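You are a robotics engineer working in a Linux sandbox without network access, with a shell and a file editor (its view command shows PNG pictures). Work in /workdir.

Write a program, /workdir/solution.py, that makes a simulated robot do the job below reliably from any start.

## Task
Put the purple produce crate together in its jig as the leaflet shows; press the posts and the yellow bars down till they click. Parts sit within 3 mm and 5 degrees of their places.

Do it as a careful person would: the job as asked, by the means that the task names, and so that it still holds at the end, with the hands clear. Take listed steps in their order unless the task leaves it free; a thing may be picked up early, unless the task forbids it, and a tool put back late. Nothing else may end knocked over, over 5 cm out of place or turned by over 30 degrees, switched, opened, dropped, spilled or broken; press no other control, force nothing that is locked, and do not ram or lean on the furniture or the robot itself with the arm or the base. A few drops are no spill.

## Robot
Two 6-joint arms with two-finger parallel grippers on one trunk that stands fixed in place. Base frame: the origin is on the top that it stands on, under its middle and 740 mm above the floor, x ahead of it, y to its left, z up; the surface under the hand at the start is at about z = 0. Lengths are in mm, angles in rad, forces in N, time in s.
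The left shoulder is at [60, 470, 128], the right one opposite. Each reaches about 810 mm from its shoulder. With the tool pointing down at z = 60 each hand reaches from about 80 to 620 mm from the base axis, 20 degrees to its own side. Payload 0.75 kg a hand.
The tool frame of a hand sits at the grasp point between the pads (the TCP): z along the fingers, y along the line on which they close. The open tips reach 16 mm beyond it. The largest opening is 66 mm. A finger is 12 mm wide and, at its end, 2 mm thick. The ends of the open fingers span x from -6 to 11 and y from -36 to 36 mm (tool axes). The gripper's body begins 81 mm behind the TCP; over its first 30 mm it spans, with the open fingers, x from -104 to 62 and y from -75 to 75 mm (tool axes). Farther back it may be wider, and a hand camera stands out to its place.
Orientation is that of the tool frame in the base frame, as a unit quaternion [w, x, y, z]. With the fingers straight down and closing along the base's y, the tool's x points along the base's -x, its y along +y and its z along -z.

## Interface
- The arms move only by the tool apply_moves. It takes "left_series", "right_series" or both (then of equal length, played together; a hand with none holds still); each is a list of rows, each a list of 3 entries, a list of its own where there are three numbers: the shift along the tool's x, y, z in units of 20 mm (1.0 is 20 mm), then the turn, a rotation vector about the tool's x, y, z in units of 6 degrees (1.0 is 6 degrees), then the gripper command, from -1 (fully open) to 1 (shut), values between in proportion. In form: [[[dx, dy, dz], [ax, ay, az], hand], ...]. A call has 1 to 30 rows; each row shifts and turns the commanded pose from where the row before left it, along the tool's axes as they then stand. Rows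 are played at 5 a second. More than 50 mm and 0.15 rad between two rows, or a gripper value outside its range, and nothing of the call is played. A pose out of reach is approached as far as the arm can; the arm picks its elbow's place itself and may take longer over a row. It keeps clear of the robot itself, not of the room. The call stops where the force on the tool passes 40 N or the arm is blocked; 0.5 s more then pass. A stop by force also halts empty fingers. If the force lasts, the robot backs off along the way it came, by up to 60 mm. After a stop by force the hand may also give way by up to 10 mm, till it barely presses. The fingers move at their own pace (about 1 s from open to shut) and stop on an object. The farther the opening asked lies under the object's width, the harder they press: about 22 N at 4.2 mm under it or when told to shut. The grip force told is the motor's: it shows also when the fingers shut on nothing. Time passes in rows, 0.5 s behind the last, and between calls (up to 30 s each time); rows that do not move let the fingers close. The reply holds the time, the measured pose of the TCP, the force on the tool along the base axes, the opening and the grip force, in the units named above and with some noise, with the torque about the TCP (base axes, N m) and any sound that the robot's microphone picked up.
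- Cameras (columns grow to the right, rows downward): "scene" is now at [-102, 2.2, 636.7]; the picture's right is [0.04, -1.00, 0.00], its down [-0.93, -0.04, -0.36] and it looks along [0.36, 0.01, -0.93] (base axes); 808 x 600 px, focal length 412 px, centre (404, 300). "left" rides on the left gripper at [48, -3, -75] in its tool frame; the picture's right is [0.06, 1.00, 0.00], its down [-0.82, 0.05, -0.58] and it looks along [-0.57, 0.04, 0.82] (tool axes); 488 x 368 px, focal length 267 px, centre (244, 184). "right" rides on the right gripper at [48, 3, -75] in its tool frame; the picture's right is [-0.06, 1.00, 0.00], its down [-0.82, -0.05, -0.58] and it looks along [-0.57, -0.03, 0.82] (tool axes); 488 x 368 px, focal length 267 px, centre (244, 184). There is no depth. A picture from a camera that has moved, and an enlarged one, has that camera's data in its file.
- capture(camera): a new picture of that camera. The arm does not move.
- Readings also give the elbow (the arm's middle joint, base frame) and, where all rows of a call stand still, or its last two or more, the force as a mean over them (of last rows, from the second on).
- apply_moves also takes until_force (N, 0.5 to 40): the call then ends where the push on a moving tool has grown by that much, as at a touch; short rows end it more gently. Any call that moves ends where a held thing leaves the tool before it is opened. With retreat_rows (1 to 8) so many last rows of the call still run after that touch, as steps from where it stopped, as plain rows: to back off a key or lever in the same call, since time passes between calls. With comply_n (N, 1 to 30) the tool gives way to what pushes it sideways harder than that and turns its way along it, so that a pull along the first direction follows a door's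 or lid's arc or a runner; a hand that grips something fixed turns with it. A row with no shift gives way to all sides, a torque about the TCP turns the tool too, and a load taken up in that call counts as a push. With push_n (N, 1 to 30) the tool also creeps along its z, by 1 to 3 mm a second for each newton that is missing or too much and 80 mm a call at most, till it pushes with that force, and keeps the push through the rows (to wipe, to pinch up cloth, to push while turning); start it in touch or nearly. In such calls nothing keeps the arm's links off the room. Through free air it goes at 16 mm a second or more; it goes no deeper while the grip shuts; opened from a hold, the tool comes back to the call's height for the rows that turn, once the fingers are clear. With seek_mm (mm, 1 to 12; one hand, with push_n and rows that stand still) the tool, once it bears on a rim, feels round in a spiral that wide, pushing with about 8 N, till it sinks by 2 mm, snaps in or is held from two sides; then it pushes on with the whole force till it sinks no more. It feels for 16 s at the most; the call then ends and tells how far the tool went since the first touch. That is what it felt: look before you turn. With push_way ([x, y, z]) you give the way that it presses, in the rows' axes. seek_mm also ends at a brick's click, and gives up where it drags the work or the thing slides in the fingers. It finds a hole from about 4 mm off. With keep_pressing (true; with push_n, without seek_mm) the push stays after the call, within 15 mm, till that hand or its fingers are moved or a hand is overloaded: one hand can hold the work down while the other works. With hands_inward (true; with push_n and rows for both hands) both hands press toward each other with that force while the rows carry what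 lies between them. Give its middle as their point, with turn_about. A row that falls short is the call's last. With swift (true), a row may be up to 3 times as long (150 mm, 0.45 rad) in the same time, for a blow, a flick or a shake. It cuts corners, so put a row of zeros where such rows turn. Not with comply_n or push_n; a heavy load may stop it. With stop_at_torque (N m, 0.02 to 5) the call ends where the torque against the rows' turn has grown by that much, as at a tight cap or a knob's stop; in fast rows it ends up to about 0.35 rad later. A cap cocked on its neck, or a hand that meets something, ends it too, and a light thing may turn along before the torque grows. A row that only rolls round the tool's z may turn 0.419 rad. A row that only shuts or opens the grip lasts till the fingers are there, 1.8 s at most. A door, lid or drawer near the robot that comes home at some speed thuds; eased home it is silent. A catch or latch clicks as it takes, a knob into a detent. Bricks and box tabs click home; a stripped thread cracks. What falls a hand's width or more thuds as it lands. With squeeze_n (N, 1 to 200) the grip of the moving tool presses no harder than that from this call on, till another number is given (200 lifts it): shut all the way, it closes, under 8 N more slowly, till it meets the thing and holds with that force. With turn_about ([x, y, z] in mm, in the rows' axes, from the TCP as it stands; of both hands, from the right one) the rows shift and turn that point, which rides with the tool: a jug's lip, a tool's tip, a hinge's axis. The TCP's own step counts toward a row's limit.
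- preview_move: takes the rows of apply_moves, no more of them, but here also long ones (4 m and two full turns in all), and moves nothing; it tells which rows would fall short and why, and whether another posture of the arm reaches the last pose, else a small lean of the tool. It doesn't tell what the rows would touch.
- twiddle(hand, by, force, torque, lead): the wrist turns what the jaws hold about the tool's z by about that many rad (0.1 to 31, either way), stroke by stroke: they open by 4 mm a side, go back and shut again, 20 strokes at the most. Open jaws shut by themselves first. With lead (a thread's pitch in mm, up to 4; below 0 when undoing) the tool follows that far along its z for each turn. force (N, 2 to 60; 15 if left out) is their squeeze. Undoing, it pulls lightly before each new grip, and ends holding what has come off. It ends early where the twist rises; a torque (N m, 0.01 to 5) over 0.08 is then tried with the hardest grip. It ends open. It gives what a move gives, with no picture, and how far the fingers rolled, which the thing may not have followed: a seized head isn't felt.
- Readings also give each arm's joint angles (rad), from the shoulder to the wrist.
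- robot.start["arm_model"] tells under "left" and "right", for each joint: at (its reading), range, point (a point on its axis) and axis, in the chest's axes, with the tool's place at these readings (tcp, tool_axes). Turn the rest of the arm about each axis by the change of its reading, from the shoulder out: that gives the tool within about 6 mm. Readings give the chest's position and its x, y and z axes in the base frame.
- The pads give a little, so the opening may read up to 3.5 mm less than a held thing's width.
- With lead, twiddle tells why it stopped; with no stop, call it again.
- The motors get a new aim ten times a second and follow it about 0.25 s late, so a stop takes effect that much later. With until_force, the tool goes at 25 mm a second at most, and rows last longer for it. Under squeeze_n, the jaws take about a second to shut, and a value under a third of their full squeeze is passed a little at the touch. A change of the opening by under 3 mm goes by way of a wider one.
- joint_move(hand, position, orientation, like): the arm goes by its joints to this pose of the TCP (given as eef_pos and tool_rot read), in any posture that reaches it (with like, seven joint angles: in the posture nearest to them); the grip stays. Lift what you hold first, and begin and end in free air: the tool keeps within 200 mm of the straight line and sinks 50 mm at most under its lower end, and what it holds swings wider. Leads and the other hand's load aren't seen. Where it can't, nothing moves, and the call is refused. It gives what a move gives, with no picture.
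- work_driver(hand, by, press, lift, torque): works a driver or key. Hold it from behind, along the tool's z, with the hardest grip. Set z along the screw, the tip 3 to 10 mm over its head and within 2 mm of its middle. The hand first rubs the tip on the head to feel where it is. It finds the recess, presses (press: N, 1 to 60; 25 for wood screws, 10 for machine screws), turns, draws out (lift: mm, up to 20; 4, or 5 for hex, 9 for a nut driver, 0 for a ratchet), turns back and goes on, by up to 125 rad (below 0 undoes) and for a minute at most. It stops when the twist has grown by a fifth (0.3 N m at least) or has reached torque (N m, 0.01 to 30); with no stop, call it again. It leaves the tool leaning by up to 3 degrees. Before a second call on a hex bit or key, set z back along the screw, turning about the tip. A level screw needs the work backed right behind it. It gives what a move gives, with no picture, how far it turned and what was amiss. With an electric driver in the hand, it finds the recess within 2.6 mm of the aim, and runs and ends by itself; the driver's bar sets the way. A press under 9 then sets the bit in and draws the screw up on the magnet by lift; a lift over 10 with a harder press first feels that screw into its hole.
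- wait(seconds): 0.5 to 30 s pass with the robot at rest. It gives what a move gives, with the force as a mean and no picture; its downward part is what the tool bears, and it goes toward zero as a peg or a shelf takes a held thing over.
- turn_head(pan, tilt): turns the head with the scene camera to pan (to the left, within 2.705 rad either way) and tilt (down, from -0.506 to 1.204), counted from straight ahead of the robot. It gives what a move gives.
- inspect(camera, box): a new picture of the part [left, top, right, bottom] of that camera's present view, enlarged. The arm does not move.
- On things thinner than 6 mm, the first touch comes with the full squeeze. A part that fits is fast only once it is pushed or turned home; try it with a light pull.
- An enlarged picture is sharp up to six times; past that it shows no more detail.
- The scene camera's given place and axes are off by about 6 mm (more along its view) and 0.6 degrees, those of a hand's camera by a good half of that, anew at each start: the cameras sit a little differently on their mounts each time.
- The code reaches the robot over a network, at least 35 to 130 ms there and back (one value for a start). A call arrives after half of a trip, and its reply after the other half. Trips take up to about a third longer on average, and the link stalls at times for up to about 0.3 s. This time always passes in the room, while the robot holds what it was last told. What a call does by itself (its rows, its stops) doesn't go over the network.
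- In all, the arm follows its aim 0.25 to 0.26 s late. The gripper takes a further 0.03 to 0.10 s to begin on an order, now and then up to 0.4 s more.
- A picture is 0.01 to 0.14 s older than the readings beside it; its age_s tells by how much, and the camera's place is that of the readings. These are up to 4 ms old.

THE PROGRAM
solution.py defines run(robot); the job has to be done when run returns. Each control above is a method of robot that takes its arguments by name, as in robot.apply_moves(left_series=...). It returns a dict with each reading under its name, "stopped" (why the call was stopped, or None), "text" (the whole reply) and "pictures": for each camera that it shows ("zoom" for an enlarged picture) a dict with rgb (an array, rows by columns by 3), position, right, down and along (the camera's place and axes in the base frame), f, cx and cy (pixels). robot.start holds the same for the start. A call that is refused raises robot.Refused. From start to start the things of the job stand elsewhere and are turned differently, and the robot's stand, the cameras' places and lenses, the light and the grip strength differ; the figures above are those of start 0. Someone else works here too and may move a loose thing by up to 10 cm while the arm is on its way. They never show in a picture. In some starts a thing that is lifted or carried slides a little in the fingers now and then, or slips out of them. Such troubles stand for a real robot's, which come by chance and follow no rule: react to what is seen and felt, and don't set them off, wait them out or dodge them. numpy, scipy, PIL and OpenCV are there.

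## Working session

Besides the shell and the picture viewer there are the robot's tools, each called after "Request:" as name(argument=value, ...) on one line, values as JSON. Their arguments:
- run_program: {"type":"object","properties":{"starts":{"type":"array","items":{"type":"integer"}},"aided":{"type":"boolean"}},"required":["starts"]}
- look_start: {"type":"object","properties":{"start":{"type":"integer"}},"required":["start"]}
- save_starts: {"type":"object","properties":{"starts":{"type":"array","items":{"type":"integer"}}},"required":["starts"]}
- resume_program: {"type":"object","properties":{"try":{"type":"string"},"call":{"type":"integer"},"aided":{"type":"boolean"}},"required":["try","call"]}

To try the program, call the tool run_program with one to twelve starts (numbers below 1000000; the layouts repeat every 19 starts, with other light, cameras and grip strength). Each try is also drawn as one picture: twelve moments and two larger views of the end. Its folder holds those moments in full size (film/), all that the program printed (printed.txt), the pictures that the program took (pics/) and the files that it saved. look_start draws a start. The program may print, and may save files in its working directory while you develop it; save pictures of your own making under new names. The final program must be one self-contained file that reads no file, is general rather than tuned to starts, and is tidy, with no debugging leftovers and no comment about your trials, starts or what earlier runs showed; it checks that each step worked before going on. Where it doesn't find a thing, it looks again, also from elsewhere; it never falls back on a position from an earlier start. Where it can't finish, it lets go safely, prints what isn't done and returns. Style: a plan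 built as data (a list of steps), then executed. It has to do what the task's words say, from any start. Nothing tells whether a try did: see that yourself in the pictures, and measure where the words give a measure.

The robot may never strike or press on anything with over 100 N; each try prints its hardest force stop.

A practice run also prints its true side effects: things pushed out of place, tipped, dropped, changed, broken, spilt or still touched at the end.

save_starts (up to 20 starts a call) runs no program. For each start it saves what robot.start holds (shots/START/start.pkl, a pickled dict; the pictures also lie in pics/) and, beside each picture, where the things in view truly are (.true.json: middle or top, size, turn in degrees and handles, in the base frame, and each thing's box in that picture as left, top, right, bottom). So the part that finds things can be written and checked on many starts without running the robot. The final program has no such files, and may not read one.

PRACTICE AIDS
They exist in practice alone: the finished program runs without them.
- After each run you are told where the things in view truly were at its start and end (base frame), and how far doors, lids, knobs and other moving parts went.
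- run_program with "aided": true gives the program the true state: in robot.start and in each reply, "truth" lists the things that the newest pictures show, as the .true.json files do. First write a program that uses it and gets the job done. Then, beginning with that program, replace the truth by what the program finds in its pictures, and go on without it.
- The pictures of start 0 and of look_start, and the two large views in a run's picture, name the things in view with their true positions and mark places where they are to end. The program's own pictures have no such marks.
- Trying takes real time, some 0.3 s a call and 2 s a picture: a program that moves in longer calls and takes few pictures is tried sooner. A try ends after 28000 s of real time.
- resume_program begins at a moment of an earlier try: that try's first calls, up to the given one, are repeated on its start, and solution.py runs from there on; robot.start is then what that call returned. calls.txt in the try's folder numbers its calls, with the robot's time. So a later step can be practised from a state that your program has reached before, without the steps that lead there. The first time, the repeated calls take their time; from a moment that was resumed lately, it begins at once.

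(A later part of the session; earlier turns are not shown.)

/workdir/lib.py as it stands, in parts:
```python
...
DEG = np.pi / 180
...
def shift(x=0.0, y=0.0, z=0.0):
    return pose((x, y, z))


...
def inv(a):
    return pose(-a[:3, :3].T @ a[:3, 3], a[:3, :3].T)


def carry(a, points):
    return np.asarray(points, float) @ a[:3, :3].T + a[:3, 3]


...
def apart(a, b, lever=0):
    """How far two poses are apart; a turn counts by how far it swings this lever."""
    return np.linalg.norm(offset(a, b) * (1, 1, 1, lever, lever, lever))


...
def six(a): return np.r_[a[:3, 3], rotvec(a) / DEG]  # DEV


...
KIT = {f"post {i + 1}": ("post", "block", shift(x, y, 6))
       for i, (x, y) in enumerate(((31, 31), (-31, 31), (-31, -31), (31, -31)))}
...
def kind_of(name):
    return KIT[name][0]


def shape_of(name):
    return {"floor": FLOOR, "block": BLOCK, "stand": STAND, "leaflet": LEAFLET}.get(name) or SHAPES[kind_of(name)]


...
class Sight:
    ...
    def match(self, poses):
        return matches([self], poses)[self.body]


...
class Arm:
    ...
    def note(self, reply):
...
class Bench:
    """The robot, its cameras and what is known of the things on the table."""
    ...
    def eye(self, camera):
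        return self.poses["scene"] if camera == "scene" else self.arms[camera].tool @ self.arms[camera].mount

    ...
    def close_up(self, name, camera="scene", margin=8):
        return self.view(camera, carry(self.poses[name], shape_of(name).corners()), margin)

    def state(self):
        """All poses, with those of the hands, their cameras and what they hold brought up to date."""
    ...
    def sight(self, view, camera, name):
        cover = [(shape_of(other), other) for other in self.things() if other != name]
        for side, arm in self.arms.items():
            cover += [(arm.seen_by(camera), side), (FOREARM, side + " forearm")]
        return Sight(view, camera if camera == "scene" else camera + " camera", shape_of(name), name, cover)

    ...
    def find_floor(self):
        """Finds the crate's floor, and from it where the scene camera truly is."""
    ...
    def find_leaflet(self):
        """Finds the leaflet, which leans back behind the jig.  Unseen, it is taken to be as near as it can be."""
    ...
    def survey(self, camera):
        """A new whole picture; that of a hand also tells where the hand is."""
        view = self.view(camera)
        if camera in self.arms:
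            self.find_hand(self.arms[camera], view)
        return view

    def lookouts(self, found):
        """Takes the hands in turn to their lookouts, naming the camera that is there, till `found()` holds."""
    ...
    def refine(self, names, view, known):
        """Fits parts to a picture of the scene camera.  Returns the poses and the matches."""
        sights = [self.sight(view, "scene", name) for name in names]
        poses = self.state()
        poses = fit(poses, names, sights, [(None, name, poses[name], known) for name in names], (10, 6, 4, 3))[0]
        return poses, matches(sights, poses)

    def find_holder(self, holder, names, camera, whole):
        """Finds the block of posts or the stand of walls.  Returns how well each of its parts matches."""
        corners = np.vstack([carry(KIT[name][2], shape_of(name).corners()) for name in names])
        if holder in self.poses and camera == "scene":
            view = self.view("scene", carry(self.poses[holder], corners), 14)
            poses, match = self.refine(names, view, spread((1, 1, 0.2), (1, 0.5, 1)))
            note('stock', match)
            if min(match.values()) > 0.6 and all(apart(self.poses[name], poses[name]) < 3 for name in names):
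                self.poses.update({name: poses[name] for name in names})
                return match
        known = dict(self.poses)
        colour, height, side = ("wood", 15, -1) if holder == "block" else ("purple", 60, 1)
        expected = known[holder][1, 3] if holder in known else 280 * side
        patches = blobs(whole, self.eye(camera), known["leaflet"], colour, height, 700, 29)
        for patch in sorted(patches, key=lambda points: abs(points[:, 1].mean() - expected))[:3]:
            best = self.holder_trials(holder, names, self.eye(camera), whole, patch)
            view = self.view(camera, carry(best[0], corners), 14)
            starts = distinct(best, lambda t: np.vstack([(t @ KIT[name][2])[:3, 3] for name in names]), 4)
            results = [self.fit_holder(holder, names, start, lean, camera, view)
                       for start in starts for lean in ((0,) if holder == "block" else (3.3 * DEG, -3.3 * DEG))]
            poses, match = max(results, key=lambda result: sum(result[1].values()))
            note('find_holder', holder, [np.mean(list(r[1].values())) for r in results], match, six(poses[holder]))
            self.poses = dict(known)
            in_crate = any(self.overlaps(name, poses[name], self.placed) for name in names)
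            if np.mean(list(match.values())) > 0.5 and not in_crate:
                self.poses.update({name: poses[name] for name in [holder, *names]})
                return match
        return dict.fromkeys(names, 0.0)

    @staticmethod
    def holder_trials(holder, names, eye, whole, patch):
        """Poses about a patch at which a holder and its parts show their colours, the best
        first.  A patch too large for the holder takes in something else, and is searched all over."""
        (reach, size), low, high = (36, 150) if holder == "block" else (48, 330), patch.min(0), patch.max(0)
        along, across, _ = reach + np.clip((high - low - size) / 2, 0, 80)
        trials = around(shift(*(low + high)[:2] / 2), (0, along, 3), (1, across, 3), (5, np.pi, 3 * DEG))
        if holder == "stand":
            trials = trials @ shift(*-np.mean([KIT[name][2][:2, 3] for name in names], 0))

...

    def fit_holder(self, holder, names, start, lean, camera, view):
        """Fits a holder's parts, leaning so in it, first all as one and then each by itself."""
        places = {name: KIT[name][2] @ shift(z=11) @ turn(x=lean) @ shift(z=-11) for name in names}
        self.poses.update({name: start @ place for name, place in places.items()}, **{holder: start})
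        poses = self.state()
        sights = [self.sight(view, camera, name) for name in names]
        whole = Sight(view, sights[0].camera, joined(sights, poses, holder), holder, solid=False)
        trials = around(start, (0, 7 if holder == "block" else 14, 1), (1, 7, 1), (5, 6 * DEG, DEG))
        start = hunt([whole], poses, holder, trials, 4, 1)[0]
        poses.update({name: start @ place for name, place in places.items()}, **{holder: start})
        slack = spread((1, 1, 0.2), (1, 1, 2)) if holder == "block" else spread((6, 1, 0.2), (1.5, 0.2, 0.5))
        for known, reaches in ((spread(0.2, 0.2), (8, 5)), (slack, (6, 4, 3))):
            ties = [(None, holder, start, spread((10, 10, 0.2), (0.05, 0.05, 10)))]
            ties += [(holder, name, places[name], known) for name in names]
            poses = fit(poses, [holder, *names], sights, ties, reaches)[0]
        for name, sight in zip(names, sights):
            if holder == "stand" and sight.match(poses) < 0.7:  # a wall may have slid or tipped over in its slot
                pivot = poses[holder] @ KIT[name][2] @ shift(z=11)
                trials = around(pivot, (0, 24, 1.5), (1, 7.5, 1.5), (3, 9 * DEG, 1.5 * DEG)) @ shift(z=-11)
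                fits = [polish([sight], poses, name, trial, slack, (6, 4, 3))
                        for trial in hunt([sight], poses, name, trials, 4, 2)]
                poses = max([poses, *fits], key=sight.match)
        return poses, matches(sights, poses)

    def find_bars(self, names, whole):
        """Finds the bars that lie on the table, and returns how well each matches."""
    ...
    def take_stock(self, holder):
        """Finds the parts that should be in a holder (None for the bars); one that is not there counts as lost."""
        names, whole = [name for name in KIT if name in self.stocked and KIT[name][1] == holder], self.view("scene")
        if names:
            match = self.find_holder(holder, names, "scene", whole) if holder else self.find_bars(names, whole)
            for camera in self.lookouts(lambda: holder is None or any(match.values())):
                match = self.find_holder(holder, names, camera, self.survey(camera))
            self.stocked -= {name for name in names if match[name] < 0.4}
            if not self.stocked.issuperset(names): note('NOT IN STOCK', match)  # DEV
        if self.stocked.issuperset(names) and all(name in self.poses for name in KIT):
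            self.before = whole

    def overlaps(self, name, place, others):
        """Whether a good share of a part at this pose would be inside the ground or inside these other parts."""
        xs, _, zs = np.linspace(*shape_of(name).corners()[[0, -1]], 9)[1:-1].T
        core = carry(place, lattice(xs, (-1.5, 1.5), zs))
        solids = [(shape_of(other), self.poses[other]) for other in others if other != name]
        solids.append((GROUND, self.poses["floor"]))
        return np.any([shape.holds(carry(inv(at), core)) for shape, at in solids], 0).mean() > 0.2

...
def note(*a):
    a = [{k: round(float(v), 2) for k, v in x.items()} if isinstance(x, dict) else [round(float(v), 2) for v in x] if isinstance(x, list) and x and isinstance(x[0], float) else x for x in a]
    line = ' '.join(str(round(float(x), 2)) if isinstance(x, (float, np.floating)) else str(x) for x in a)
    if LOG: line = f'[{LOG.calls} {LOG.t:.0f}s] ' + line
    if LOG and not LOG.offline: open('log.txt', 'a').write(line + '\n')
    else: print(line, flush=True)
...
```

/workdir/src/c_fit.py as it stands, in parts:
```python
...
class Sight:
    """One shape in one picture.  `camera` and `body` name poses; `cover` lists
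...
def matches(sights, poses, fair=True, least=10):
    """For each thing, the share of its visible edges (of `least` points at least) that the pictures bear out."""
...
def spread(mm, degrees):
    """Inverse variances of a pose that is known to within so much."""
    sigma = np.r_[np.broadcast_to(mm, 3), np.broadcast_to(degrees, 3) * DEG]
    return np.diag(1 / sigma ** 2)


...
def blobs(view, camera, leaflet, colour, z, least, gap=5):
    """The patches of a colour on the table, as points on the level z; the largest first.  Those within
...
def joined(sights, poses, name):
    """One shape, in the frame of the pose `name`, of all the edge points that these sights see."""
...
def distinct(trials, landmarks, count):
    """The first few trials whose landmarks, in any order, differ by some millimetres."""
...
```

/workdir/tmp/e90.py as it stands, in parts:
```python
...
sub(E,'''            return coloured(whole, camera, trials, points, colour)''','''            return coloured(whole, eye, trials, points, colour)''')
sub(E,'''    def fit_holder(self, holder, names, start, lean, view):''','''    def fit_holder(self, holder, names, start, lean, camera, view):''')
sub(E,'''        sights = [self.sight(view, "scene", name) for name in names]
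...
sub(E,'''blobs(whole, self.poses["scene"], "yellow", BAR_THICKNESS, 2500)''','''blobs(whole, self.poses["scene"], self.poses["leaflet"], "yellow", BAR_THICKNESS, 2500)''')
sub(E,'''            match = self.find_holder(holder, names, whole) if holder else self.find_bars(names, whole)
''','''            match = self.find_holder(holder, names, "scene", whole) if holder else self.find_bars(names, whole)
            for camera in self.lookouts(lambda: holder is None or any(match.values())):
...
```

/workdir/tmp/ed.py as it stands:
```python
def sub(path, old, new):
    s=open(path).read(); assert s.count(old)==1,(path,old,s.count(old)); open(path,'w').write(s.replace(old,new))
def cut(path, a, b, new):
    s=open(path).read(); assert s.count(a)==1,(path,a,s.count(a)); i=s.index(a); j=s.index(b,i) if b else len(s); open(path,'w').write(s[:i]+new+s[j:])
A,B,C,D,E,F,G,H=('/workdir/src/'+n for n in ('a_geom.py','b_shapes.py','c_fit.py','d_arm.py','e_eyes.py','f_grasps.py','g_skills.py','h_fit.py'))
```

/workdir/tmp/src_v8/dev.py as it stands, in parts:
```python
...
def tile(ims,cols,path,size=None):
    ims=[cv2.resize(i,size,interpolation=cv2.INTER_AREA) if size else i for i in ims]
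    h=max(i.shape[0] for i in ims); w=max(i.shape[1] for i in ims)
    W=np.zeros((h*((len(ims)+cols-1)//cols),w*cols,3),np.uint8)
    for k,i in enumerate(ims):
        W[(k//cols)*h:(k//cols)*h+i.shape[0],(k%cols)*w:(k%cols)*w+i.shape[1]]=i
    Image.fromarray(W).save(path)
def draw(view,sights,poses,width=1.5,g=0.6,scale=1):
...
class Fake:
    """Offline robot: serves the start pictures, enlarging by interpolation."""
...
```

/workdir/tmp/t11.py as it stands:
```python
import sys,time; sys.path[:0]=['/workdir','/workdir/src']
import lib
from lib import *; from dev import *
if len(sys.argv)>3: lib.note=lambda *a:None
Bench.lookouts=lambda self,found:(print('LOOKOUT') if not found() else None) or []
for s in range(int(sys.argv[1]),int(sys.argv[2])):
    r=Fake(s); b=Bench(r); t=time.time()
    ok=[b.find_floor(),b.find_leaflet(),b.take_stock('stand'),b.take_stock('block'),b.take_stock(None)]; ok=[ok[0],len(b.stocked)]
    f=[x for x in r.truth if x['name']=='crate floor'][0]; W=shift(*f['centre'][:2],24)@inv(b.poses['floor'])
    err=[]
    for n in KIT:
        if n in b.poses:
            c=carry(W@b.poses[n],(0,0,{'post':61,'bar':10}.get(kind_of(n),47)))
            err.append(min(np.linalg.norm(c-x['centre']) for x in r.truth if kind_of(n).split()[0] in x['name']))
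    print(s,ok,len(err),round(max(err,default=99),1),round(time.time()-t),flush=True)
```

```bash
cd /workdir && cat > tmp/t45.py <<'EOF'
import sys,time; sys.path[:0]=['/workdir','/workdir/src']
import lib
from lib import *; from dev import *
lib.note=lambda *a:None
ims=[]
for s in map(int,sys.argv[1:]):
    r=Fake(s); b=Bench(r); t=time.time()
    ok=[b.find_floor(),b.find_leaflet(),b.take_stock('stand'),b.take_stock('block'),b.take_stock(None)]
    f=[x for x in r.truth if x['name']=='crate floor'][0]; W=shift(*f['centre'][:2],24)@inv(b.poses['floor'])
    for n in KIT:
        P=W@b.poses[n]; c=carry(P,(0,0,{'post':61,'bar':10}.get(kind_of(n),47)))
        d=min((np.array(x['centre'])-c for x in r.truth if kind_of(n).split()[0] in x['name']),key=np.linalg.norm)
        if np.linalg.norm(d)>3:
            v=b.close_up(n,margin=25); sg=b.sight(v,'scene',n)
            print(s,s%19,n,(d@P[:3,:3]).round(1),round(sg.match(b.state()),2),c.round())
            ims.append(draw(v,[sg],b.state(),scale=2))
tile(ims,3,'tmp/a.png',(500,375))
EOF
python3 tmp/t45.py 1051 1074 1054 1012 1044 1088
```

```text
1051 6 short wall 2 [ 7.3  3.8 -0.1] 0.62 [213. 234.  54.]
1074 10 long wall 2 [-8.1  1.4  0. ] 0.55 [ 98. 333.  55.]
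1054 9 short wall 2 [ 3.9  4.5 -0.1] 0.6 [ 83. 256.  54.]
1012 5 short wall 2 [-3.1 -4.5  0.5] 0.51 [ 98. 252.  55.]
1012 5 long wall 2 [-2.2 -3.7  0.8] 0.7 [113. 338.  55.]
1044 18 short wall 1 [-1.4 -4.2  0.9] 0.64 [168. 210.  55.]
1088 5 short wall 2 [-2.5 -3.5  0.2] 0.57 [ 97. 251.  55.]
```

View /workdir/tmp/a.png

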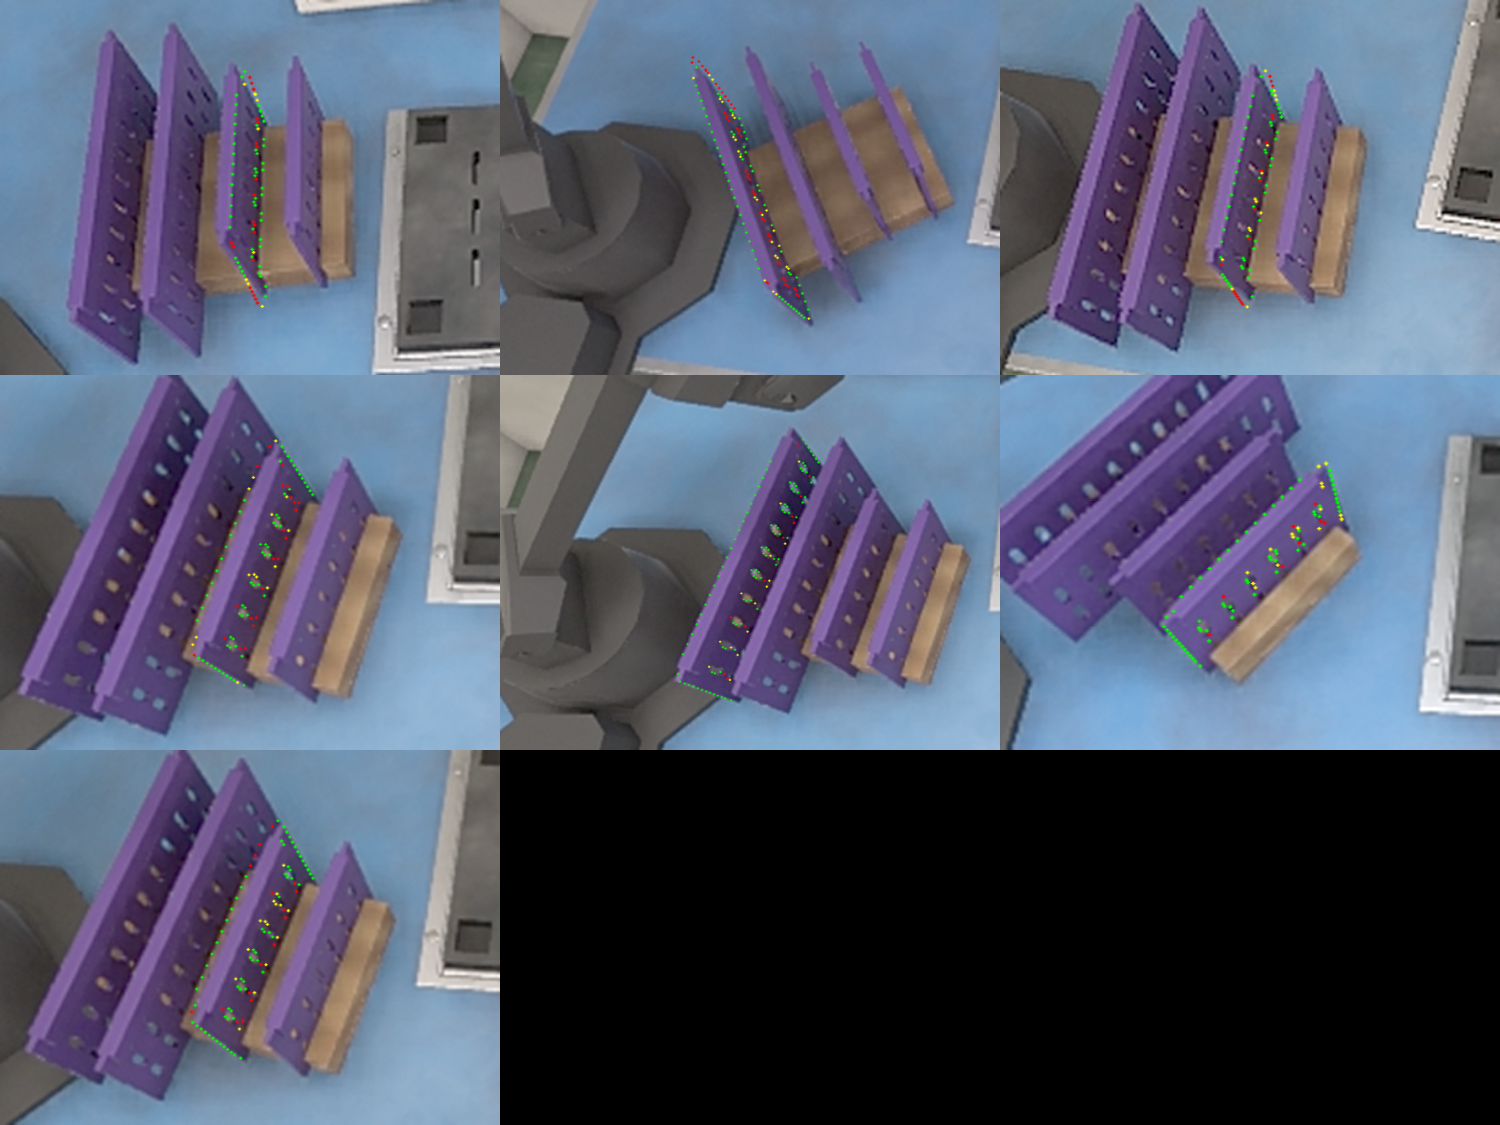

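```bash
cd /workdir && cat tmp/whole.py; cat src/harness.py; cat tmp/ev.sh; cat build.sh
```

```text
plain_run = run
def run(robot): plain_run(Logged(robot))


# DEV harness ------------------------------------------------------------
import pickle, os, time, traceback
def freeze(o):
    if isinstance(o, Logged): return ('$robot',)
    if type(o).__name__ in ('Arm', 'Chain', 'View') or isinstance(o, Bench):
        d = dict(o.__dict__); d.pop('both', 0); d.pop('best_way', 0)
        if isinstance(o, View): d.pop('rgb', 0); d.pop('tone', 0)
        return ('$obj', type(o).__name__, freeze(d))
    if isinstance(o, dict): return {k: freeze(v) for k, v in o.items() if k != 'pictures'}
    return o
def thaw(o, robot):
    if isinstance(o, tuple) and len(o) and isinstance(o[0], str) and o[0] == '$robot': return robot
    if isinstance(o, tuple) and len(o) and isinstance(o[0], str) and o[0] == '$obj':
        x = object.__new__(globals()[o[1]]); x.__dict__.update(thaw(o[2], robot)); return x
    if isinstance(o, dict): return {k: thaw(v, robot) for k, v in o.items()}
    return o
class Logged:
    def __init__(s, robot, calls=0):
        s.robot, s.calls, s.start, s.Refused, s.t = robot, calls, robot.start, robot.Refused, 0
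        s.offline = getattr(robot, 'offline', False) is True
        if not s.offline:
            s.file = open('replies.pkl', 'wb'); pickle.dump((calls, 'start', {}, robot.start), s.file)
        global LOG; LOG = s
    def __getattr__(s, name):
        f = getattr(s.robot, name)
        def g(**k):
            s.calls += 1
            r = f(**k); s.t = r.get('time', s.t)
            if not s.offline:
                c = dict(r); c['pictures'] = {n: {a: b for a, b in p.items() if a != 'rgb'} for n, p in (r.get('pictures') or {}).items()}
                pickle.dump((s.calls, name, k, c), s.file); s.file.flush()
            return r
        return g
LOG = None
def note(*a):
    a = [{k: round(float(v), 2) for k, v in x.items()} if isinstance(x, dict) else [round(float(v), 2) for v in x] if isinstance(x, list) and x and isinstance(x[0], float) else x for x in a]
    line = ' '.join(str(round(float(x), 2)) if isinstance(x, (float, np.floating)) else str(x) for x in a)
    if LOG: line = f'[{LOG.calls} {LOG.t:.0f}s] ' + line
    if LOG and not LOG.offline: open('log.txt', 'a').write(line + '\n')
    else: print(line, flush=True)
def checkpoint(bench, tag=''):
    if LOG and not LOG.offline: pickle.dump(freeze(bench), open(f'ck_{LOG.calls}.pkl', 'wb'))
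    note('== checkpoint', tag)
def restore(robot, run, call, fresh=True):
    b = thaw(pickle.load(open(f'/workdir/runs/{run}/ck_{call}.pkl', 'rb')), Logged(robot, call))
    for a in b.arms.values(): a.both, a.adrift, a.setbacks = b.arms, getattr(a, 'adrift', True), 0
    b.__dict__.setdefault('haunts', {n: [b.taken_from[n]] if n in getattr(b, 'taken_from', {}) else [] for n in KIT})
    b.__dict__.setdefault('failed', []); b.poses.setdefault('leaflet', shift(350) @ turn(y=28 * DEG))
    if fresh:
        b.arms['left'].take_reply(b.robot.wait(seconds=0.5))
        for a in b.arms.values(): a.adrift = True; a.anchor()
    return b
def show(sights, poses, tag=''):
    for k, view in enumerate({id(s.view): s.view for s in sights}.values()):
        z = 2 if view.size[0] < 600 else 1.25
        im = cv2.resize((255 * (view.rgb / 255.) ** 0.6).astype(np.uint8), None, fx=z, fy=z, interpolation=cv2.INTER_CUBIC)
        for s in sights:
            if s.view is not view: continue
            s.search(poses, 4)
            if not len(s.points): continue
            for a, w in zip(s.project(poses)[2], s.misses(poses, 1.5)[3]):
                cv2.circle(im, tuple(int(round(((x + .5) * z - .5) * 16)) for x in a), 20, (0, 255, 0) if w > .4 else (255, 255, 0) if w > .1 else (255, 0, 0), -1, cv2.LINE_AA, 4)
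        d = '/workdir/tmp/show' if LOG is None or LOG.offline else 'show'
        os.makedirs(d, exist_ok=True)
        cv2.imwrite(f'{d}/{LOG.calls if LOG else 0:04d}_{tag}{k}.jpg'.replace(' ', ''), im[..., ::-1], [cv2.IMWRITE_JPEG_QUALITY, 80])
def said(reply):
    keep = [l for l in reply['text'].split('\n') if not any(w in l for w in ('left_', 'right_', 'chest', 'head pan', 'time:', 'joints allow'))]
    return ' | '.join(keep)[:400]
def laglog(arm, way, aim):
    if not LOG.offline: open('lag.txt', 'a').write(' '.join(str(round(float(v), 5)) for v in np.r_[arm.sign, bool(arm.load), arm.angles, way, aim - arm.angles]) + '\n')
#!/bin/bash
for d in "$@"; do echo "== $d"; grep -E 'TROUBLE|FAILED|NOT IN|CRASH|Error|GAVE|FINISHED|SLID|pop|force on|crack|short of|INJECTED|fit_stray|best_drag|JUMP' $d/log.txt | grep -v 'slipped out' | sed -E 's/fit_stray ([a-z ]*[0-9]) \[[^]]*\]/stray \1/; s/ +/ /g' | cut -c1-150; done
#!/bin/bash
cd /workdir; cat src/[a-z]_*.py src/harness.py > lib.py
if [ -n "$1" ]; then cat lib.py "$@" > solution.py; fi
```

```bash
cd /workdir && cat > tmp/blind.py <<'EOF'
_fh = Bench.find_holder
def _blind(self, holder, names, camera, whole):
    if camera == "scene" and holder not in self.poses:
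        note('INJECTED blind', holder); return dict.fromkeys(names, 0.0)
    return _fh(self, holder, names, camera, whole)
Bench.find_holder = _blind
EOF
./build.sh tmp/blind.py tmp/whole.py
```

```text
(no output)
```

Request:
run_program(starts=[200,201,205])

```text
start 200: the program ran to its end; ended at 1042 s after 540 calls; force stops 0; side effects: none; picture: runs/039_start200/film.png
truly, at the start (base frame, mm): long crate wall middle [91.0, 330.0, 55.0], turned 35.0 degrees; long crate wall middle [116.0, 294.0, 55.0], turned 35.0 degrees; short crate wall middle [141.0, 258.0, 55.0], turned 35.0 degrees; short crate wall middle [165.0, 222.0, 55.0], turned 35.0 degrees; corner post middle [213.0, -256.0, 67.0], turned -87.0 degrees; corner post middle [274.0, -253.0, 67.0], turned -87.0 degrees; corner post middle [215.0, -318.0, 67.0], turned -87.0 degrees; corner post middle [277.0, -315.0, 67.0], turned -87.0 degrees; stacking bar middle [27.0, -163.0, 10.0], turned -17.0 degrees; stacking bar middle [158.0, -264.0, 10.0], turned -2.0 degrees; leaflet middle [458.0, -25.0, 133.0], turned -95.0 degrees; crate floor middle [199.0, 0.0, 14.0], turned -90.0 degrees; post block middle [245.0, -285.0, 10.0], turned -87.0 degrees; wall stand middle [127.0, 278.0, 15.0], turned -55.0 degrees
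truly, at the end (base frame, mm): long crate wall middle [124.0, -2.0, 71.0], turned -90.0 degrees; long crate wall middle [274.0, 0.0, 71.0], turned -90.0 degrees; short crate wall middle [199.0, -115.0, 71.0], turned 0.0 degrees; short crate wall middle [199.0, 114.0, 71.0], turned -180.0 degrees; corner post middle [124.0, -116.0, 71.0], turned 179.0 degrees; corner post middle [274.0, -115.0, 71.0], turned -90.0 degrees; corner post middle [274.0, 115.0, 71.0], turned 0.0 degrees; corner post middle [124.0, 114.0, 71.0], turned 1.0 degrees; stacking bar middle [199.0, 114.0, 129.0], turned 90.0 degrees; stacking bar middle [199.0, -116.0, 129.0], turned -90.0 degrees; post block middle [245.0, -285.0, 10.0], turned -87.0 degrees; wall stand middle [125.0, 280.0, 15.0], turned -56.0 degrees
Setback on trying to slide in the far long wall: long wall 1 slipped out of the left hand
The crate is together.

start 201: the program ran to its end; ended at 984 s after 514 calls; force stops 0; side effects: none; picture: runs/039_start201/film.png
truly, at the start (base frame, mm): long crate wall middle [231.0, 382.0, 55.0], turned 29.0 degrees; long crate wall middle [253.0, 343.0, 55.0], turned 29.0 degrees; short crate wall middle [274.0, 305.0, 55.0], turned 29.0 degrees; short crate wall middle [295.0, 266.0, 55.0], turned 29.0 degrees; corner post middle [211.0, -297.0, 67.0], turned -63.0 degrees; corner post middle [266.0, -269.0, 67.0], turned -63.0 degrees; corner post middle [239.0, -352.0, 67.0], turned -63.0 degrees; corner post middle [294.0, -324.0, 67.0], turned -63.0 degrees; stacking bar middle [14.0, -216.0, 10.0], turned -23.0 degrees; stacking bar middle [128.0, -320.0, 10.0], turned -12.0 degrees; leaflet middle [454.0, -66.0, 133.0], turned -95.0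 degrees; crate floor middle [199.0, 0.0, 14.0], turned -90.0 degrees; post block middle [252.0, -310.0, 10.0], turned -63.0 degrees; wall stand middle [262.0, 326.0, 15.0], turned -61.0 degrees
truly, at the end (base frame, mm): long crate wall middle [124.0, 0.0, 71.0], turned 90.0 degrees; long crate wall middle [274.0, -1.0, 71.0], turned 90.0 degrees; short crate wall middle [199.0, 114.0, 71.0], turned 0.0 degrees; short crate wall middle [199.0, -115.0, 71.0], turned 0.0 degrees; corner post middle [274.0, 114.0, 71.0], turned 90.0 degrees; corner post middle [124.0, 114.0, 71.0], turned 180.0 degrees; corner post middle [124.0, -116.0, 71.0], turned -91.0 degrees; corner post middle [274.0, -116.0, 71.0], turned -90.0 degrees; stacking bar middle [199.0, 114.0, 129.0], turned 90.0 degrees; stacking bar middle [199.0, -116.0, 129.0], turned -90.0 degrees; wall stand middle [262.0, 326.0, 15.0], turned -61.0 degrees; post block middle [252.0, -310.0, 10.0], turned -63.0 degrees; leaflet middle [454.0, -66.0, 133.0], turned -95.0 degrees
The crate is together.

start 205: the program ran to its end; ended at 958 s after 502 calls; force stops 0; side effects: none; picture: runs/039_start205/film.png
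truly, at the start (base frame, mm): long crate wall middle [297.0, 355.0, 55.0], turned -7.0 degrees; long crate wall middle [292.0, 311.0, 55.0], turned -7.0 degrees; short crate wall middle [287.0, 268.0, 55.0], turned -7.0 degrees; short crate wall middle [281.0, 224.0, 55.0], turned -7.0 degrees; corner post middle [280.0, -275.0, 67.0], turned -70.0 degrees; corner post middle [338.0, -254.0, 67.0], turned -70.0 degrees; corner post middle [301.0, -334.0, 67.0], turned -70.0 degrees; corner post middle [359.0, -313.0, 67.0], turned -70.0 degrees; stacking bar middle [3.0, -268.0, 10.0], turned 7.0 degrees; stacking bar middle [211.0, -326.0, 10.0], turned -9.0 degrees; leaflet middle [520.0, 75.0, 133.0], turned -91.0 degrees; post block middle [320.0, -294.0, 10.0], turned -70.0 degrees; crate floor middle [199.0, 0.0, 14.0], turned -90.0 degrees; wall stand middle [289.0, 292.0, 15.0], turned -97.0 degrees
truly, at the end (base frame, mm): long crate wall middle [125.0, 0.0, 71.0], turned -90.0 degrees; long crate wall middle [275.0, -1.0, 71.0], turned -90.0 degrees; short crate wall middle [199.0, -115.0, 71.0], turned 0.0 degrees; short crate wall middle [199.0, 115.0, 71.0], turned 0.0 degrees; corner post middle [124.0, -115.0, 71.0], turned -91.0 degrees; corner post middle [274.0, -115.0, 71.0], turned -90.0 degrees; corner post middle [125.0, 115.0, 71.0], turned 1.0 degrees; corner post middle [275.0, 115.0, 71.0], turned 89.0 degrees; stacking bar middle [200.0, 115.0, 129.0], turned 90.0 degrees; stacking bar middle [199.0, -115.0, 129.0], turned -90.0 degrees; wall stand middle [289.0, 292.0, 15.0], turned -97.0 degrees; post block middle [319.0, -294.0, 10.0], turned -70.0 degrees; leaflet middle [520.0, 75.0, 133.0], turned -91.0 degrees
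The crate is together.
```

```bash
cd /workdir && for d in runs/039*; do echo == $d; grep -E 'INJECTED|find_holder|find_hand|stock|NOT IN' $d/log.txt | sed -n '7,18p' | cut -c1-210; done; tmp/ev.sh runs/039*; grep -n -B12 -A25 TROUBLE runs/039_start200/log.txt | cut -c1-170
```

```text
== runs/039_start200
[28 52s] find_hand right [0.82, 0.82, 0.82, 0.82] [ 0.46  0.21 -0.59 -0.07  0.02 -0.05]
[30 58s] find_hand right [0.77, 0.77, 0.77] [-0.68 -1.44 -1.77  0.16 -0.87 -0.06]
[31 58s] INJECTED blind stand
[33 63s] find_hand left [0.83, 0.83, 0.83, 0.83] [ 0.24 -0.52  0.1   0.09  0.07 -0.01]
[36 74s] find_hand right [0.84, 0.84, 0.84, 0.84] [ 0.51 -0.11  0.02 -0.06  0.36 -0.03]
[37 74s] find_holder stand [0.49, 0.48, 0.22, 0.21, 0.49, 0.48, 0.17, 0.17] {'short wall 1': 0.0, 'short wall 2': 0.91, 'long wall 1': 0.59, 'long wall 2': 0.44} [  97.77  257.68   -0.      0.     -0.   -145.49
[40 89s] find_hand left [0.87, 0.87, 0.87, 0.87] [ 0.29  1.62  0.53 -0.33 -0.06 -0.29]
[41 89s] find_holder stand [0.77, 0.8, 0.77, 0.8, 0.77, 0.79, 0.77, 0.79] {'short wall 1': 0.71, 'short wall 2': 0.66, 'long wall 1': 0.97, 'long wall 2': 0.86} [137.03 273.45   0.01   0.    -0.    34.39]
[44 99s] INJECTED blind block
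[46 104s] find_hand left [0.82, 0.82, 0.82] [-0.57 -0.74  0.11  0.21 -0.11  0.27]
[47 104s] find_holder block [0.57, 0.57, 0.47, 0.48] {'post 1': 0.82, 'post 2': 0.77, 'post 3': 0.0, 'post 4': 0.67} [ 246.67 -285.94   -0.     -0.      0.      2.43]
[48 110s] NOT IN STOCK {'post 1': 0.82, 'post 2': 0.77, 'post 3': 0.0, 'post 4': 0.67}
== runs/039_start201
[26 52s] find_hand right [0.82, 0.82, 0.82] [ 0.31  0.21 -0.34  0.02  0.1   0.04]
[28 58s] find_hand right [0.75, 0.75, 0.75] [-1.81 -1.74  0.55 -0.26 -0.41 -0.02]
[29 58s] INJECTED blind stand
[31 64s] find_hand left [0.79, 0.79, 0.79] [-0.59 -0.87  1.24  0.14 -0.18 -0.1 ]
[35 75s] find_hand right [0.84, 0.84, 0.84, 0.84] [ 0.37 -0.2  -0.82  0.09  0.05 -0.03]
[36 75s] find_holder stand [0.12, 0.08, 0.34, 0.36, 0.11, 0.08, 0.13, 0.12] {'short wall 1': 0.38, 'short wall 2': 0.4, 'long wall 1': 0.46, 'long wall 2': 0.2} [ 231.66  282.82   -0.     -0.      0.   -149.96]
[37 75s] find_holder stand [0.27, 0.33, 0.33, 0.23, 0.27, 0.26, 0.18, 0.21] {'short wall 1': 0.42, 'short wall 2': 0.51, 'long wall 1': 0.23, 'long wall 2': 0.18} [389.85 -39.17   0.     0.     0.     5.32]
[40 93s] find_hand left [0.84, 0.84, 0.84, 0.84] [ 0.86 -1.06  0.94  0.15  0.33  0.17]
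[41 93s] find_holder stand [0.15, 0.23, 0.18, 0.13, 0.48, 0.25, 0.22, 0.11] {'short wall 1': 0.1, 'short wall 2': 0.69, 'long wall 1': 0.49, 'long wall 2': 0.63} [262.55 272.04  -0.     0.     0.    -0.76]
[42 93s] find_holder stand [0.54, 0.41, 0.54, 0.3, 0.54, 0.38, 0.55, 0.29] {'short wall 1': 1.0, 'short wall 2': 0.03, 'long wall 1': 0.3, 'long wall 2': 0.87} [264.99 333.25  -0.     0.    -0.    28.96]
[43 104s] NOT IN STOCK {'short wall 1': 1.0, 'short wall 2': 0.03, 'long wall 1': 0.3, 'long wall 2': 0.87}
[44 104s] INJECTED blind block
== runs/039_start205
[26 52s] find_hand right [0.77, 0.77, 0.77, 0.77] [ 0.35 -0.33  0.01  0.2   0.18 -0.01]
[28 57s] find_hand right [0.71, 0.71, 0.71, 0.71] [ 1.79  1.86 -1.17 -0.25  0.24 -0.02]
[29 57s] INJECTED blind stand
[31 63s] find_hand left [0.88, 0.88, 0.88] [-0.16 -0.43  0.46 -0.16 -0.16 -0.18]
[32 63s] find_holder stand [0.12, 0.24, 0.23, 0.17, 0.23, 0.17, 0.19, 0.12] {'short wall 1': 0.39, 'short wall 2': 0.45, 'long wall 1': 0.09, 'long wall 2': 0.01} [433.01  77.34  -0.    -0.     0.   -16.62]
[36 76s] find_hand right [0.81, 0.81, 0.81] [-0.39 -0.64 -0.06  0.08 -0.25  0.08]
[37 76s] find_holder stand [0.18, 0.16, 0.15, 0.21, 0.41, 0.45, 0.45, 0.45] {'short wall 1': 0.27, 'short wall 2': 0.81, 'long wall 1': 0.5, 'long wall 2': 0.2} [287.1  249.68  -0.     0.    -0.    -7.02]
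[41 92s] find_hand left [0.93, 0.93, 0.93, 0.93] [ 0.38  0.23  0.19 -0.14 -0.02  0.09]
[42 92s] find_holder stand [0.23, 0.24, 0.23, 0.24, 0.17, 0.24, 0.17, 0.24] {'short wall 1': 0.0, 'short wall 2': 0.0, 'long wall 1': 0.0, 'long wall 2': 0.96} [325.32 287.02  -0.    -0.     0.   172.96]
[43 92s] find_holder stand [0.27, 0.26, 0.19, 0.27, 0.27, 0.26, 0.22, 0.31] {'short wall 1': 0.19, 'short wall 2': 0.1, 'long wall 1': 0.95, 'long wall 2': 0.0} [296.87 202.38   0.     0.     0.    -7.42]
[44 92s] find_holder stand [0.11, 0.15, 0.11, 0.08, 0.11, 0.15, 0.25, 0.26] {'short wall 1': 0.2, 'short wall 2': 0.0, 'long wall 1': 0.3, 'long wall 2': 0.53} [ 264.84  333.55    0.      0.      0.   -139.15]
[47 112s] find_hand right [0.86, 0.86, 0.86, 0.86] [ 0.36  0.63  0.35 -0.13  0.25 -0.1 ]
== runs/039_start200
[31 58s] INJECTED blind stand
[44 99s] INJECTED blind block
[48 110s] NOT IN STOCK {'post 1': 0.82, 'post 2': 0.77, 'post 3': 0.0, 'post 4': 0.67}
[58 135s] observe [0.7, 0.74] [[0.3, 0.3, 0.7], [0.5, 0.2, 1.0]] JUMP
[148 295s] SLID post 4 0.52 0.62 [-0.89 0.18 -2.2 0.3 0.69 -0.14]
[152 300s] SLID post 4 0.62 0.73 [ 0.43 0.04 -2.88 0.1 -0.43 -0.61]
[179 349s] SLID post 1 0.63 0.71 [-0.85 -0.04 -8.9 -0.12 0.53 0.36]
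[250 474s] stray long wall 1 0.6 [ 67.62 261.02 51.79 8.52 -1.74 34.38]
[253 474s] stray long wall 1 0.38 [119.54 297.52 57.19 9.45 0.23 34.46]
[258 495s] stray long wall 1 0.74 [ 68.78 260.91 57.13 8.92 -1.86 34.57]
[398 786s] SLID short wall 2 0.3 0.69 [ 9. 0.85 -4.35 0.37 -6.81 -0.69]
[515 1007s] SLID bar 1 0.65 0.72 [ 0.71 -0.03 -2.56 0.07 2.41 -0.1 ]
[540 1039s] FINISHED
== runs/039_start201
[29 58s] INJECTED blind stand
[43 104s] NOT IN STOCK {'short wall 1': 1.0, 'short wall 2': 0.03, 'long wall 1': 0.3, 'long wall 2': 0.87}
[44 104s] INJECTED blind block
[91 190s] observe [0.46, 0.87] [[0.6, 0.7, -0.3], [0.8, 2.8, -0.7]] JUMP
[307 564s] stray short wall 2 0.33 [ 135.15 -5.72 65.51 -126.47 -127.39 -0.59]
[310 564s] stray short wall 2 0.43 [273.53 311.16 42.66 -0.43 1.99 30.27]
[315 581s] stray short wall 2 0.33 [ 132.66 27.89 75.31 -123.73 -126.07 4.14]
[318 581s] stray short wall 2 0.62 [268.68 308.85 54.33 2.73 1.1 30.22]
[334 627s] SLID short wall 2 0.73 0.84 [ 5.54 0.82 0.74 0.64 -0.86 0.22]
[361 688s] observe [0.77, 0.82, 0.82] [[0.1, -0.4, -0.1], [0.0, -0.3, 0.0], [0.0, -0.3, 0.0]] JUMP
[374 714s] observe [0.52, 0.68, 0.54] [[-0.1, 0.6, -0.1], [-0.9, -0.1, -0.7], [-0.0, 0.5, 0.1]] JUMP
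[514 982s] FINISHED
== runs/039_start205
[29 57s] INJECTED blind stand
[53 128s] INJECTED blind block
[58 140s] NOT IN STOCK {'post 1': 0.0, 'post 2': 0.83, 'post 3': 0.71, 'post 4': 0.53}
[131 279s] SLID post 4 0.51 0.61 [-0.52 -0.52 3.02 -0.42 0.59 0.12]
[135 283s] SLID post 4 0.48 0.67 [-0.29 -0.26 -2.77 -0.41 -0.07 0.61]
[155 323s] SLID post 4 0.58 0.64 [-0.39 0.89 0.15 1.09 0.43 -1.54]
[502 955s] FINISHED
271-[230 449s]    go [0.74 0.36 1.26]
272-[231 449s]    observe [0.72, 0.73] [[0.4, -0.2, -0.0], [0.4, -0.2, -0.0]] 
273-[231 449s] aim_at long wall 1 {'long wall 1': 0.9, 'long wall 2': 0.58, 'short wall 1': 0.74, 'short wall 2': 0.6} tool [ 0.36 -0.2  -0.01  0.16  0.04 -0.03] part [-0
274-[232 451s]    glide [-0.13  0.57 -1.27] [0.27 0.05 0.14] [ 1  1  1 -1 -1  1] [ 3.72 -3.93  1.68 -2.27 -1.13  3.81] [ 0.2 -0.1  3.3]
275-[233 453s]    glide [ 1.28 -0.86 -0.22] [0.17 0.05 0.1 ] [ 1  1  1 -1 -1  1] [ 5.46  2.94 -4.82 -1.36 -0.54  5.38] [0.5 0.2 3.1]
276-[234 453s]    observe [0.76, 0.77] [[-0.0, 0.0, -0.3], [-0.0, 0.0, -0.2]] 
277-[234 453s] aim_at long wall 1 {'long wall 1': 0.91, 'long wall 2': 0.63, 'short wall 1': 0.8, 'short wall 2': 0.67} tool [-0.02  0.03 -0.26 -0.04 -0.02 -0.03] part [ 
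278-[235 456s]    settle [0.08 0.08 0.64] [ 0.01  0.04 -0.02] [ 1  1  1 -1 -1  1] [ 3.96 -1.14 -5.16 -0.16  5.08  1.  ] [ 1.4 -1.2  2.4]
279-[236 457s] clasp long wall 1 8.8 miss [ 0.21 -0.17  0.8   0.13  0.07 -0.12] 0.0
280-[236 457s] way_out [0. 0. 0. 0. 0. 0.]
281-[237 460s]    glide [-0.07 -2.3   0.44] [ 0.48 -0.09  0.29] [ 0 -1 -1  1  1 -1] [  4.14  -6.88 -19.35  -2.77   3.17  -0.44] [ 0.7  0.1 -3.9]
282-[238 463s]    said stopped in row 10 (left hand): the held thing left the tool; the commanded pose is now the measured one
283:[238 463s] TROUBLE slide in the far long wall long wall 1 slipped out of the left hand
284-[238 463s] #### STEP draw the hands back
285-[239 464s] LOST long wall 1 0.0
286-[240 466s]    anchor left True [-0.    0.02 -0.35 -0.02  0.32 -0.08]
287-[242 471s]    go [-0.34 -0.11  2.04]
288-[242 471s] == checkpoint draw the hands back
289-[242 471s] #### STEP slide in the far long wall
290-[246 474s] find_hand right [0.68, 0.68, 0.68] [-0.01  0.26 -0.11 -0.03 -0.17 -0.05]
291-[247 474s] find_hand left [0.66, 0.66, 0.66] [ 0.15  0.18 -0.15 -0.07  0.06  0.03]
292-[247 474s] outline [0.12 0.12 0.11 0.11 0.1  0.1 ]
293-[250 474s] fit_stray long wall 1 [0.6, 0.59, 0.59, 0.5, 0.46, 0.39, 0.37, 0.35, 0.33, 0.32] 0.6 [ 67.62 261.02  51.79   8.52  -1.74  34.38]
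294-[253 474s] fit_stray long wall 1 [0.38] 0.38 [119.54 297.52  57.19   9.45   0.23  34.46]
295-[254 495s]    go [1.72 4.28 9.39]
296-[255 495s] find_hand left [0.71, 0.71] [-0.86 -0.38  0.21 -0.03 -0.1  -0.09]
297-[255 495s] outline [ 0.09  0.05 -0.02 -0.02 -0.02 -0.02]
298-[258 495s] fit_stray long wall 1 [0.74, 0.72, 0.51, 0.48, 0.45, 0.43, 0.42, 0.4, 0.34, 0.31] 0.74 [ 68.78 260.91  57.13   8.92  -1.86  34.57]
299-[259 510s]    go [ 0.57 -0.52  5.36]
300-[259 510s] best_way long wall 1 left 1.39 0.07 [15.    0.   69.97  0.   16.    0.  ] 10
301-[260 521s]    go [0.32 0.93 2.96]
302-[261 522s]    go [-0.01  0.49  1.45]
303-[262 522s]    observe [0.79, 0.81] [[-0.1, 0.2, -0.5], [-0.1, 0.2, -0.5]] 
304-[262 522s] aim_at long wall 1 {'long wall 1': 0.79} tool [-0.14  0.24 -0.46 -0.   -0.06 -0.03] part [ 0.09  0.08 -0.16 -0.13 -0.02 -0.13]
305-[263 524s]    glide [-0.4  -0.77 -1.63] [ 0.15 -0.02 -0.12] [ 1  1  1  0 -1  1] [ 1.47 -2.25  0.43 -3.16 -1.89 -1.87] [ 0.5 -0.5  3.1]
306-[264 527s]    glide [ 0.92  0.69 -1.23] [0.34 0.02 0.23] [ 1  1  1  0 -1  1] [ 8.88 -3.76  3.12 -5.42 -4.8  10.96] [ 0.2 -2.1  2.5]
307-[265 527s]    observe [0.86, 0.86, 0.86] [[0.2, -0.2, -0.7], [0.2, -0.2, -0.7], [0.2, -0.2, -0.7]] 
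308-[265 527s] aim_at long wall 1 {'long wall 1': 0.86} tool [ 0.2  -0.18 -0.7   0.   -0.02  0.01] part [ 0.01 -0.08 -0.3   0.12 -0.13  0.04]
```

```bash
cd /workdir && grep -h find_holder runs/033*/log.txt | cut -c1-110 | head -24; cat > tmp/e91.py <<'EOF'
import sys; sys.path.insert(0,'/workdir/tmp')
from ed import *
cut(E,'    def find_holder(self','    @staticmethod\n    def holder_trials','''    def holder_view(self, names, place):
        corners = np.vstack([carry(KIT[name][2], shape_of(name).corners()) for name in names])
        return self.view("scene", carry(place, corners), 14)

    def find_holder(self, holder, names, whole):
        """Finds the block of posts or the stand of walls.  Returns how well each of its parts matches."""
        if holder in self.poses:
            view = self.holder_view(names, self.poses[holder])
            poses, match = self.refine(names, view, spread((1, 1, 0.2), (1, 0.5, 1)))
            note('stock', match)
            if min(match.values()) > 0.6 and all(apart(self.poses[name], poses[name]) < 3 for name in names):
                self.poses.update({name: poses[name] for name in names})
                return match
        best = self.search_holder(holder, names, "scene", whole)
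        if not best[0]:
            for camera in self.lookouts(lambda: best[0] > 0.72):
                best = max(best, self.search_holder(holder, names, camera, self.survey(camera)), key=by_first)
        _, poses, match = best
        self.poses.update(poses)
        return match

    def search_holder(self, holder, names, camera, whole):
        """Searches a camera's picture for a holder's colours, and fits its parts there to a close picture of
        the scene camera.  Returns the mean match (0 if it is not found), the poses and each part's match."""
        known = dict(self.poses)
        colour, height, side = ("wood", 15, -1) if holder == "block" else ("purple", 60, 1)
        expected = known[holder][1, 3] if holder in known else 280 * side
        patches = blobs(whole, self.eye(camera), known["leaflet"], colour, height, 700, 29)
        for patch in sorted(patches, key=lambda points: abs(points[:, 1].mean() - expected))[:3]:
            best = self.holder_trials(holder, names, self.eye(camera), whole, patch)
            view = self.holder_view(names, best[0])
            starts = distinct(best, lambda t: np.vstack([(t @ KIT[name][2])[:3, 3] for name in names]), 4)
            results = [self.fit_holder(holder, names, start, lean, view)
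                       for start in starts for lean in ((0,) if holder == "block" else (3.3 * DEG, -3.3 * DEG))]
            poses, match = max(results, key=lambda result: sum(result[1].values()))
            note('find_holder', holder, camera, [np.mean(list(r[1].values())) for r in results], match, six(poses[holder]))
            self.poses, mean = dict(known), np.mean(list(match.values()))
            if mean > 0.5 and not any(self.overlaps(name, poses[name], self.placed) for name in names):
                return mean, {name: poses[name] for name in [holder, *names]}, match
        return 0.0, {}, dict.fromkeys(names, 0.0)

''')
sub(E,'''    def fit_holder(self, holder, names, start, lean, camera, view):''','''    def fit_holder(self, holder, names, start, lean, view):''')
sub(E,'''        sights = [self.sight(view, camera, name) for name in names]
        whole = Sight(view, sights[0].camera, joined(sights, poses, holder), holder, solid=False)
''','''        sights = [self.sight(view, "scene", name) for name in names]
        whole = Sight(view, "scene", joined(sights, poses, holder), holder, solid=False)
''')
sub(E,'''            match = self.find_holder(holder, names, "scene", whole) if holder else self.find_bars(names, whole)
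            for camera in self.lookouts(lambda: holder is None or any(match.values())):
                match = self.find_holder(holder, names, camera, self.survey(camera))
''','''            match = self.find_holder(holder, names, whole) if holder else self.find_bars(names, whole)
''')
EOF
python3 tmp/e91.py && cat > tmp/blind.py <<'EOF'
_sh = Bench.search_holder
def _blind(self, holder, names, camera, whole):
    if camera == "scene":
        note('INJECTED blind', holder); return 0.0, {}, dict.fromkeys(names, 0.0)
    return _sh(self, holder, names, camera, whole)
Bench.search_holder = _blind
EOF
./build.sh tmp/blind.py tmp/whole.py && python3 tmp/t11.py 1000 1003 q
```

```text
[10 12s] find_holder stand [0.85, 0.72, 0.85, 0.7, 0.85, 0.69, 0.85, 0.7] {'short wall 1': 0.92, 'short wall 2
[12 12s] find_holder block [0.18, 0.13, 0.19, 0.18] {'post 1': 0.03, 'post 2': 0.18, 'post 3': 0.3, 'post 4': 
[13 12s] find_holder block [0.14, 0.13, 0.15, 0.14] {'post 1': 0.13, 'post 2': 0.16, 'post 3': 0.21, 'post 4':
[14 12s] find_holder block [0.13, 0.11, 0.08, 0.09] {'post 1': 0.18, 'post 2': 0.21, 'post 3': 0.04, 'post 4':
[10 14s] find_holder stand [0.89, 0.66, 0.89, 0.74, 0.89, 0.75, 0.89, 0.81] {'short wall 1': 0.92, 'short wall
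[12 14s] find_holder block [0.85, 0.85, 0.85, 0.85] {'post 1': 0.9, 'post 2': 0.87, 'post 3': 0.8, 'post 4': 0
[10 14s] find_holder stand [0.78, 0.77, 0.78, 0.77, 0.78, 0.77, 0.78, 0.78] {'short wall 1': 0.85, 'short wall
[12 14s] find_holder block [0.85, 0.85, 0.85, 0.85] {'post 1': 0.88, 'post 2': 0.74, 'post 3': 0.85, 'post 4':
[11 14s] find_holder stand [0.82, 0.81, 0.82, 0.81, 0.82, 0.81, 0.82, 0.81] {'short wall 1': 0.9, 'short wall 
[13 14s] find_holder block [0.86, 0.86, 0.86, 0.86] {'post 1': 0.87, 'post 2': 0.91, 'post 3': 0.89, 'post 4':
[10 12s] find_holder stand [0.77, 0.69, 0.77, 0.67, 0.77, 0.68, 0.57, 0.68] {'short wall 1': 0.79, 'short wall
[12 12s] find_holder block [0.86, 0.86, 0.86, 0.86] {'post 1': 0.87, 'post 2': 0.81, 'post 3': 0.92, 'post 4':
[10 13s] find_holder stand [0.8, 0.79, 0.8, 0.8, 0.8, 0.8, 0.8, 0.79] {'short wall 1': 0.84, 'short wall 2': 0
[12 13s] find_holder block [0.82, 0.82, 0.82, 0.82] {'post 1': 0.88, 'post 2': 0.81, 'post 3': 0.81, 'post 4':
[10 14s] find_holder stand [0.82, 0.74, 0.82, 0.68, 0.8, 0.81, 0.82, 0.73] {'short wall 1': 0.88, 'short wall 
[12 14s] find_holder block [0.78, 0.78, 0.78, 0.78] {'post 1': 0.78, 'post 2': 0.81, 'post 3': 0.75, 'post 4':
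[10 13s] find_holder stand [0.84, 0.81, 0.84, 0.81, 0.84, 0.83, 0.84, 0.82] {'short wall 1': 0.89, 'short wall
[12 13s] find_holder block [0.83, 0.83, 0.83, 0.83] {'post 1': 0.76, 'post 2': 0.87, 'post 3': 0.85, 'post 4':
[11 15s] find_holder stand [0.81, 0.7, 0.81, 0.7, 0.81, 0.71, 0.81, 0.71] {'short wall 1': 0.82, 'short wall 2
[13 15s] find_holder block [0.81, 0.81, 0.81, 0.81] {'post 1': 0.81, 'post 2': 0.82, 'post 3': 0.74, 'post 4':
[10 12s] find_holder stand [0.84, 0.82, 0.84, 0.82, 0.84, 0.82, 0.81, 0.83] {'short wall 1': 0.89, 'short wall
[12 12s] find_holder block [0.85, 0.85, 0.85, 0.85] {'post 1': 0.84, 'post 2': 0.86, 'post 3': 0.79, 'post 4':
[11 15s] find_holder stand [0.86, 0.84, 0.86, 0.85, 0.87, 0.85, 0.86, 0.63] {'short wall 1': 0.93, 'short wall
[13 15s] find_holder block [0.88, 0.88, 0.88, 0.88] {'post 1': 0.9, 'post 2': 0.88, 'post 3': 0.86, 'post 4': 
1000 [True, 10] 10 1.2 7
1001 [True, 10] 10 1.8 7
1002 [True, 10] 10 1.9 6
```

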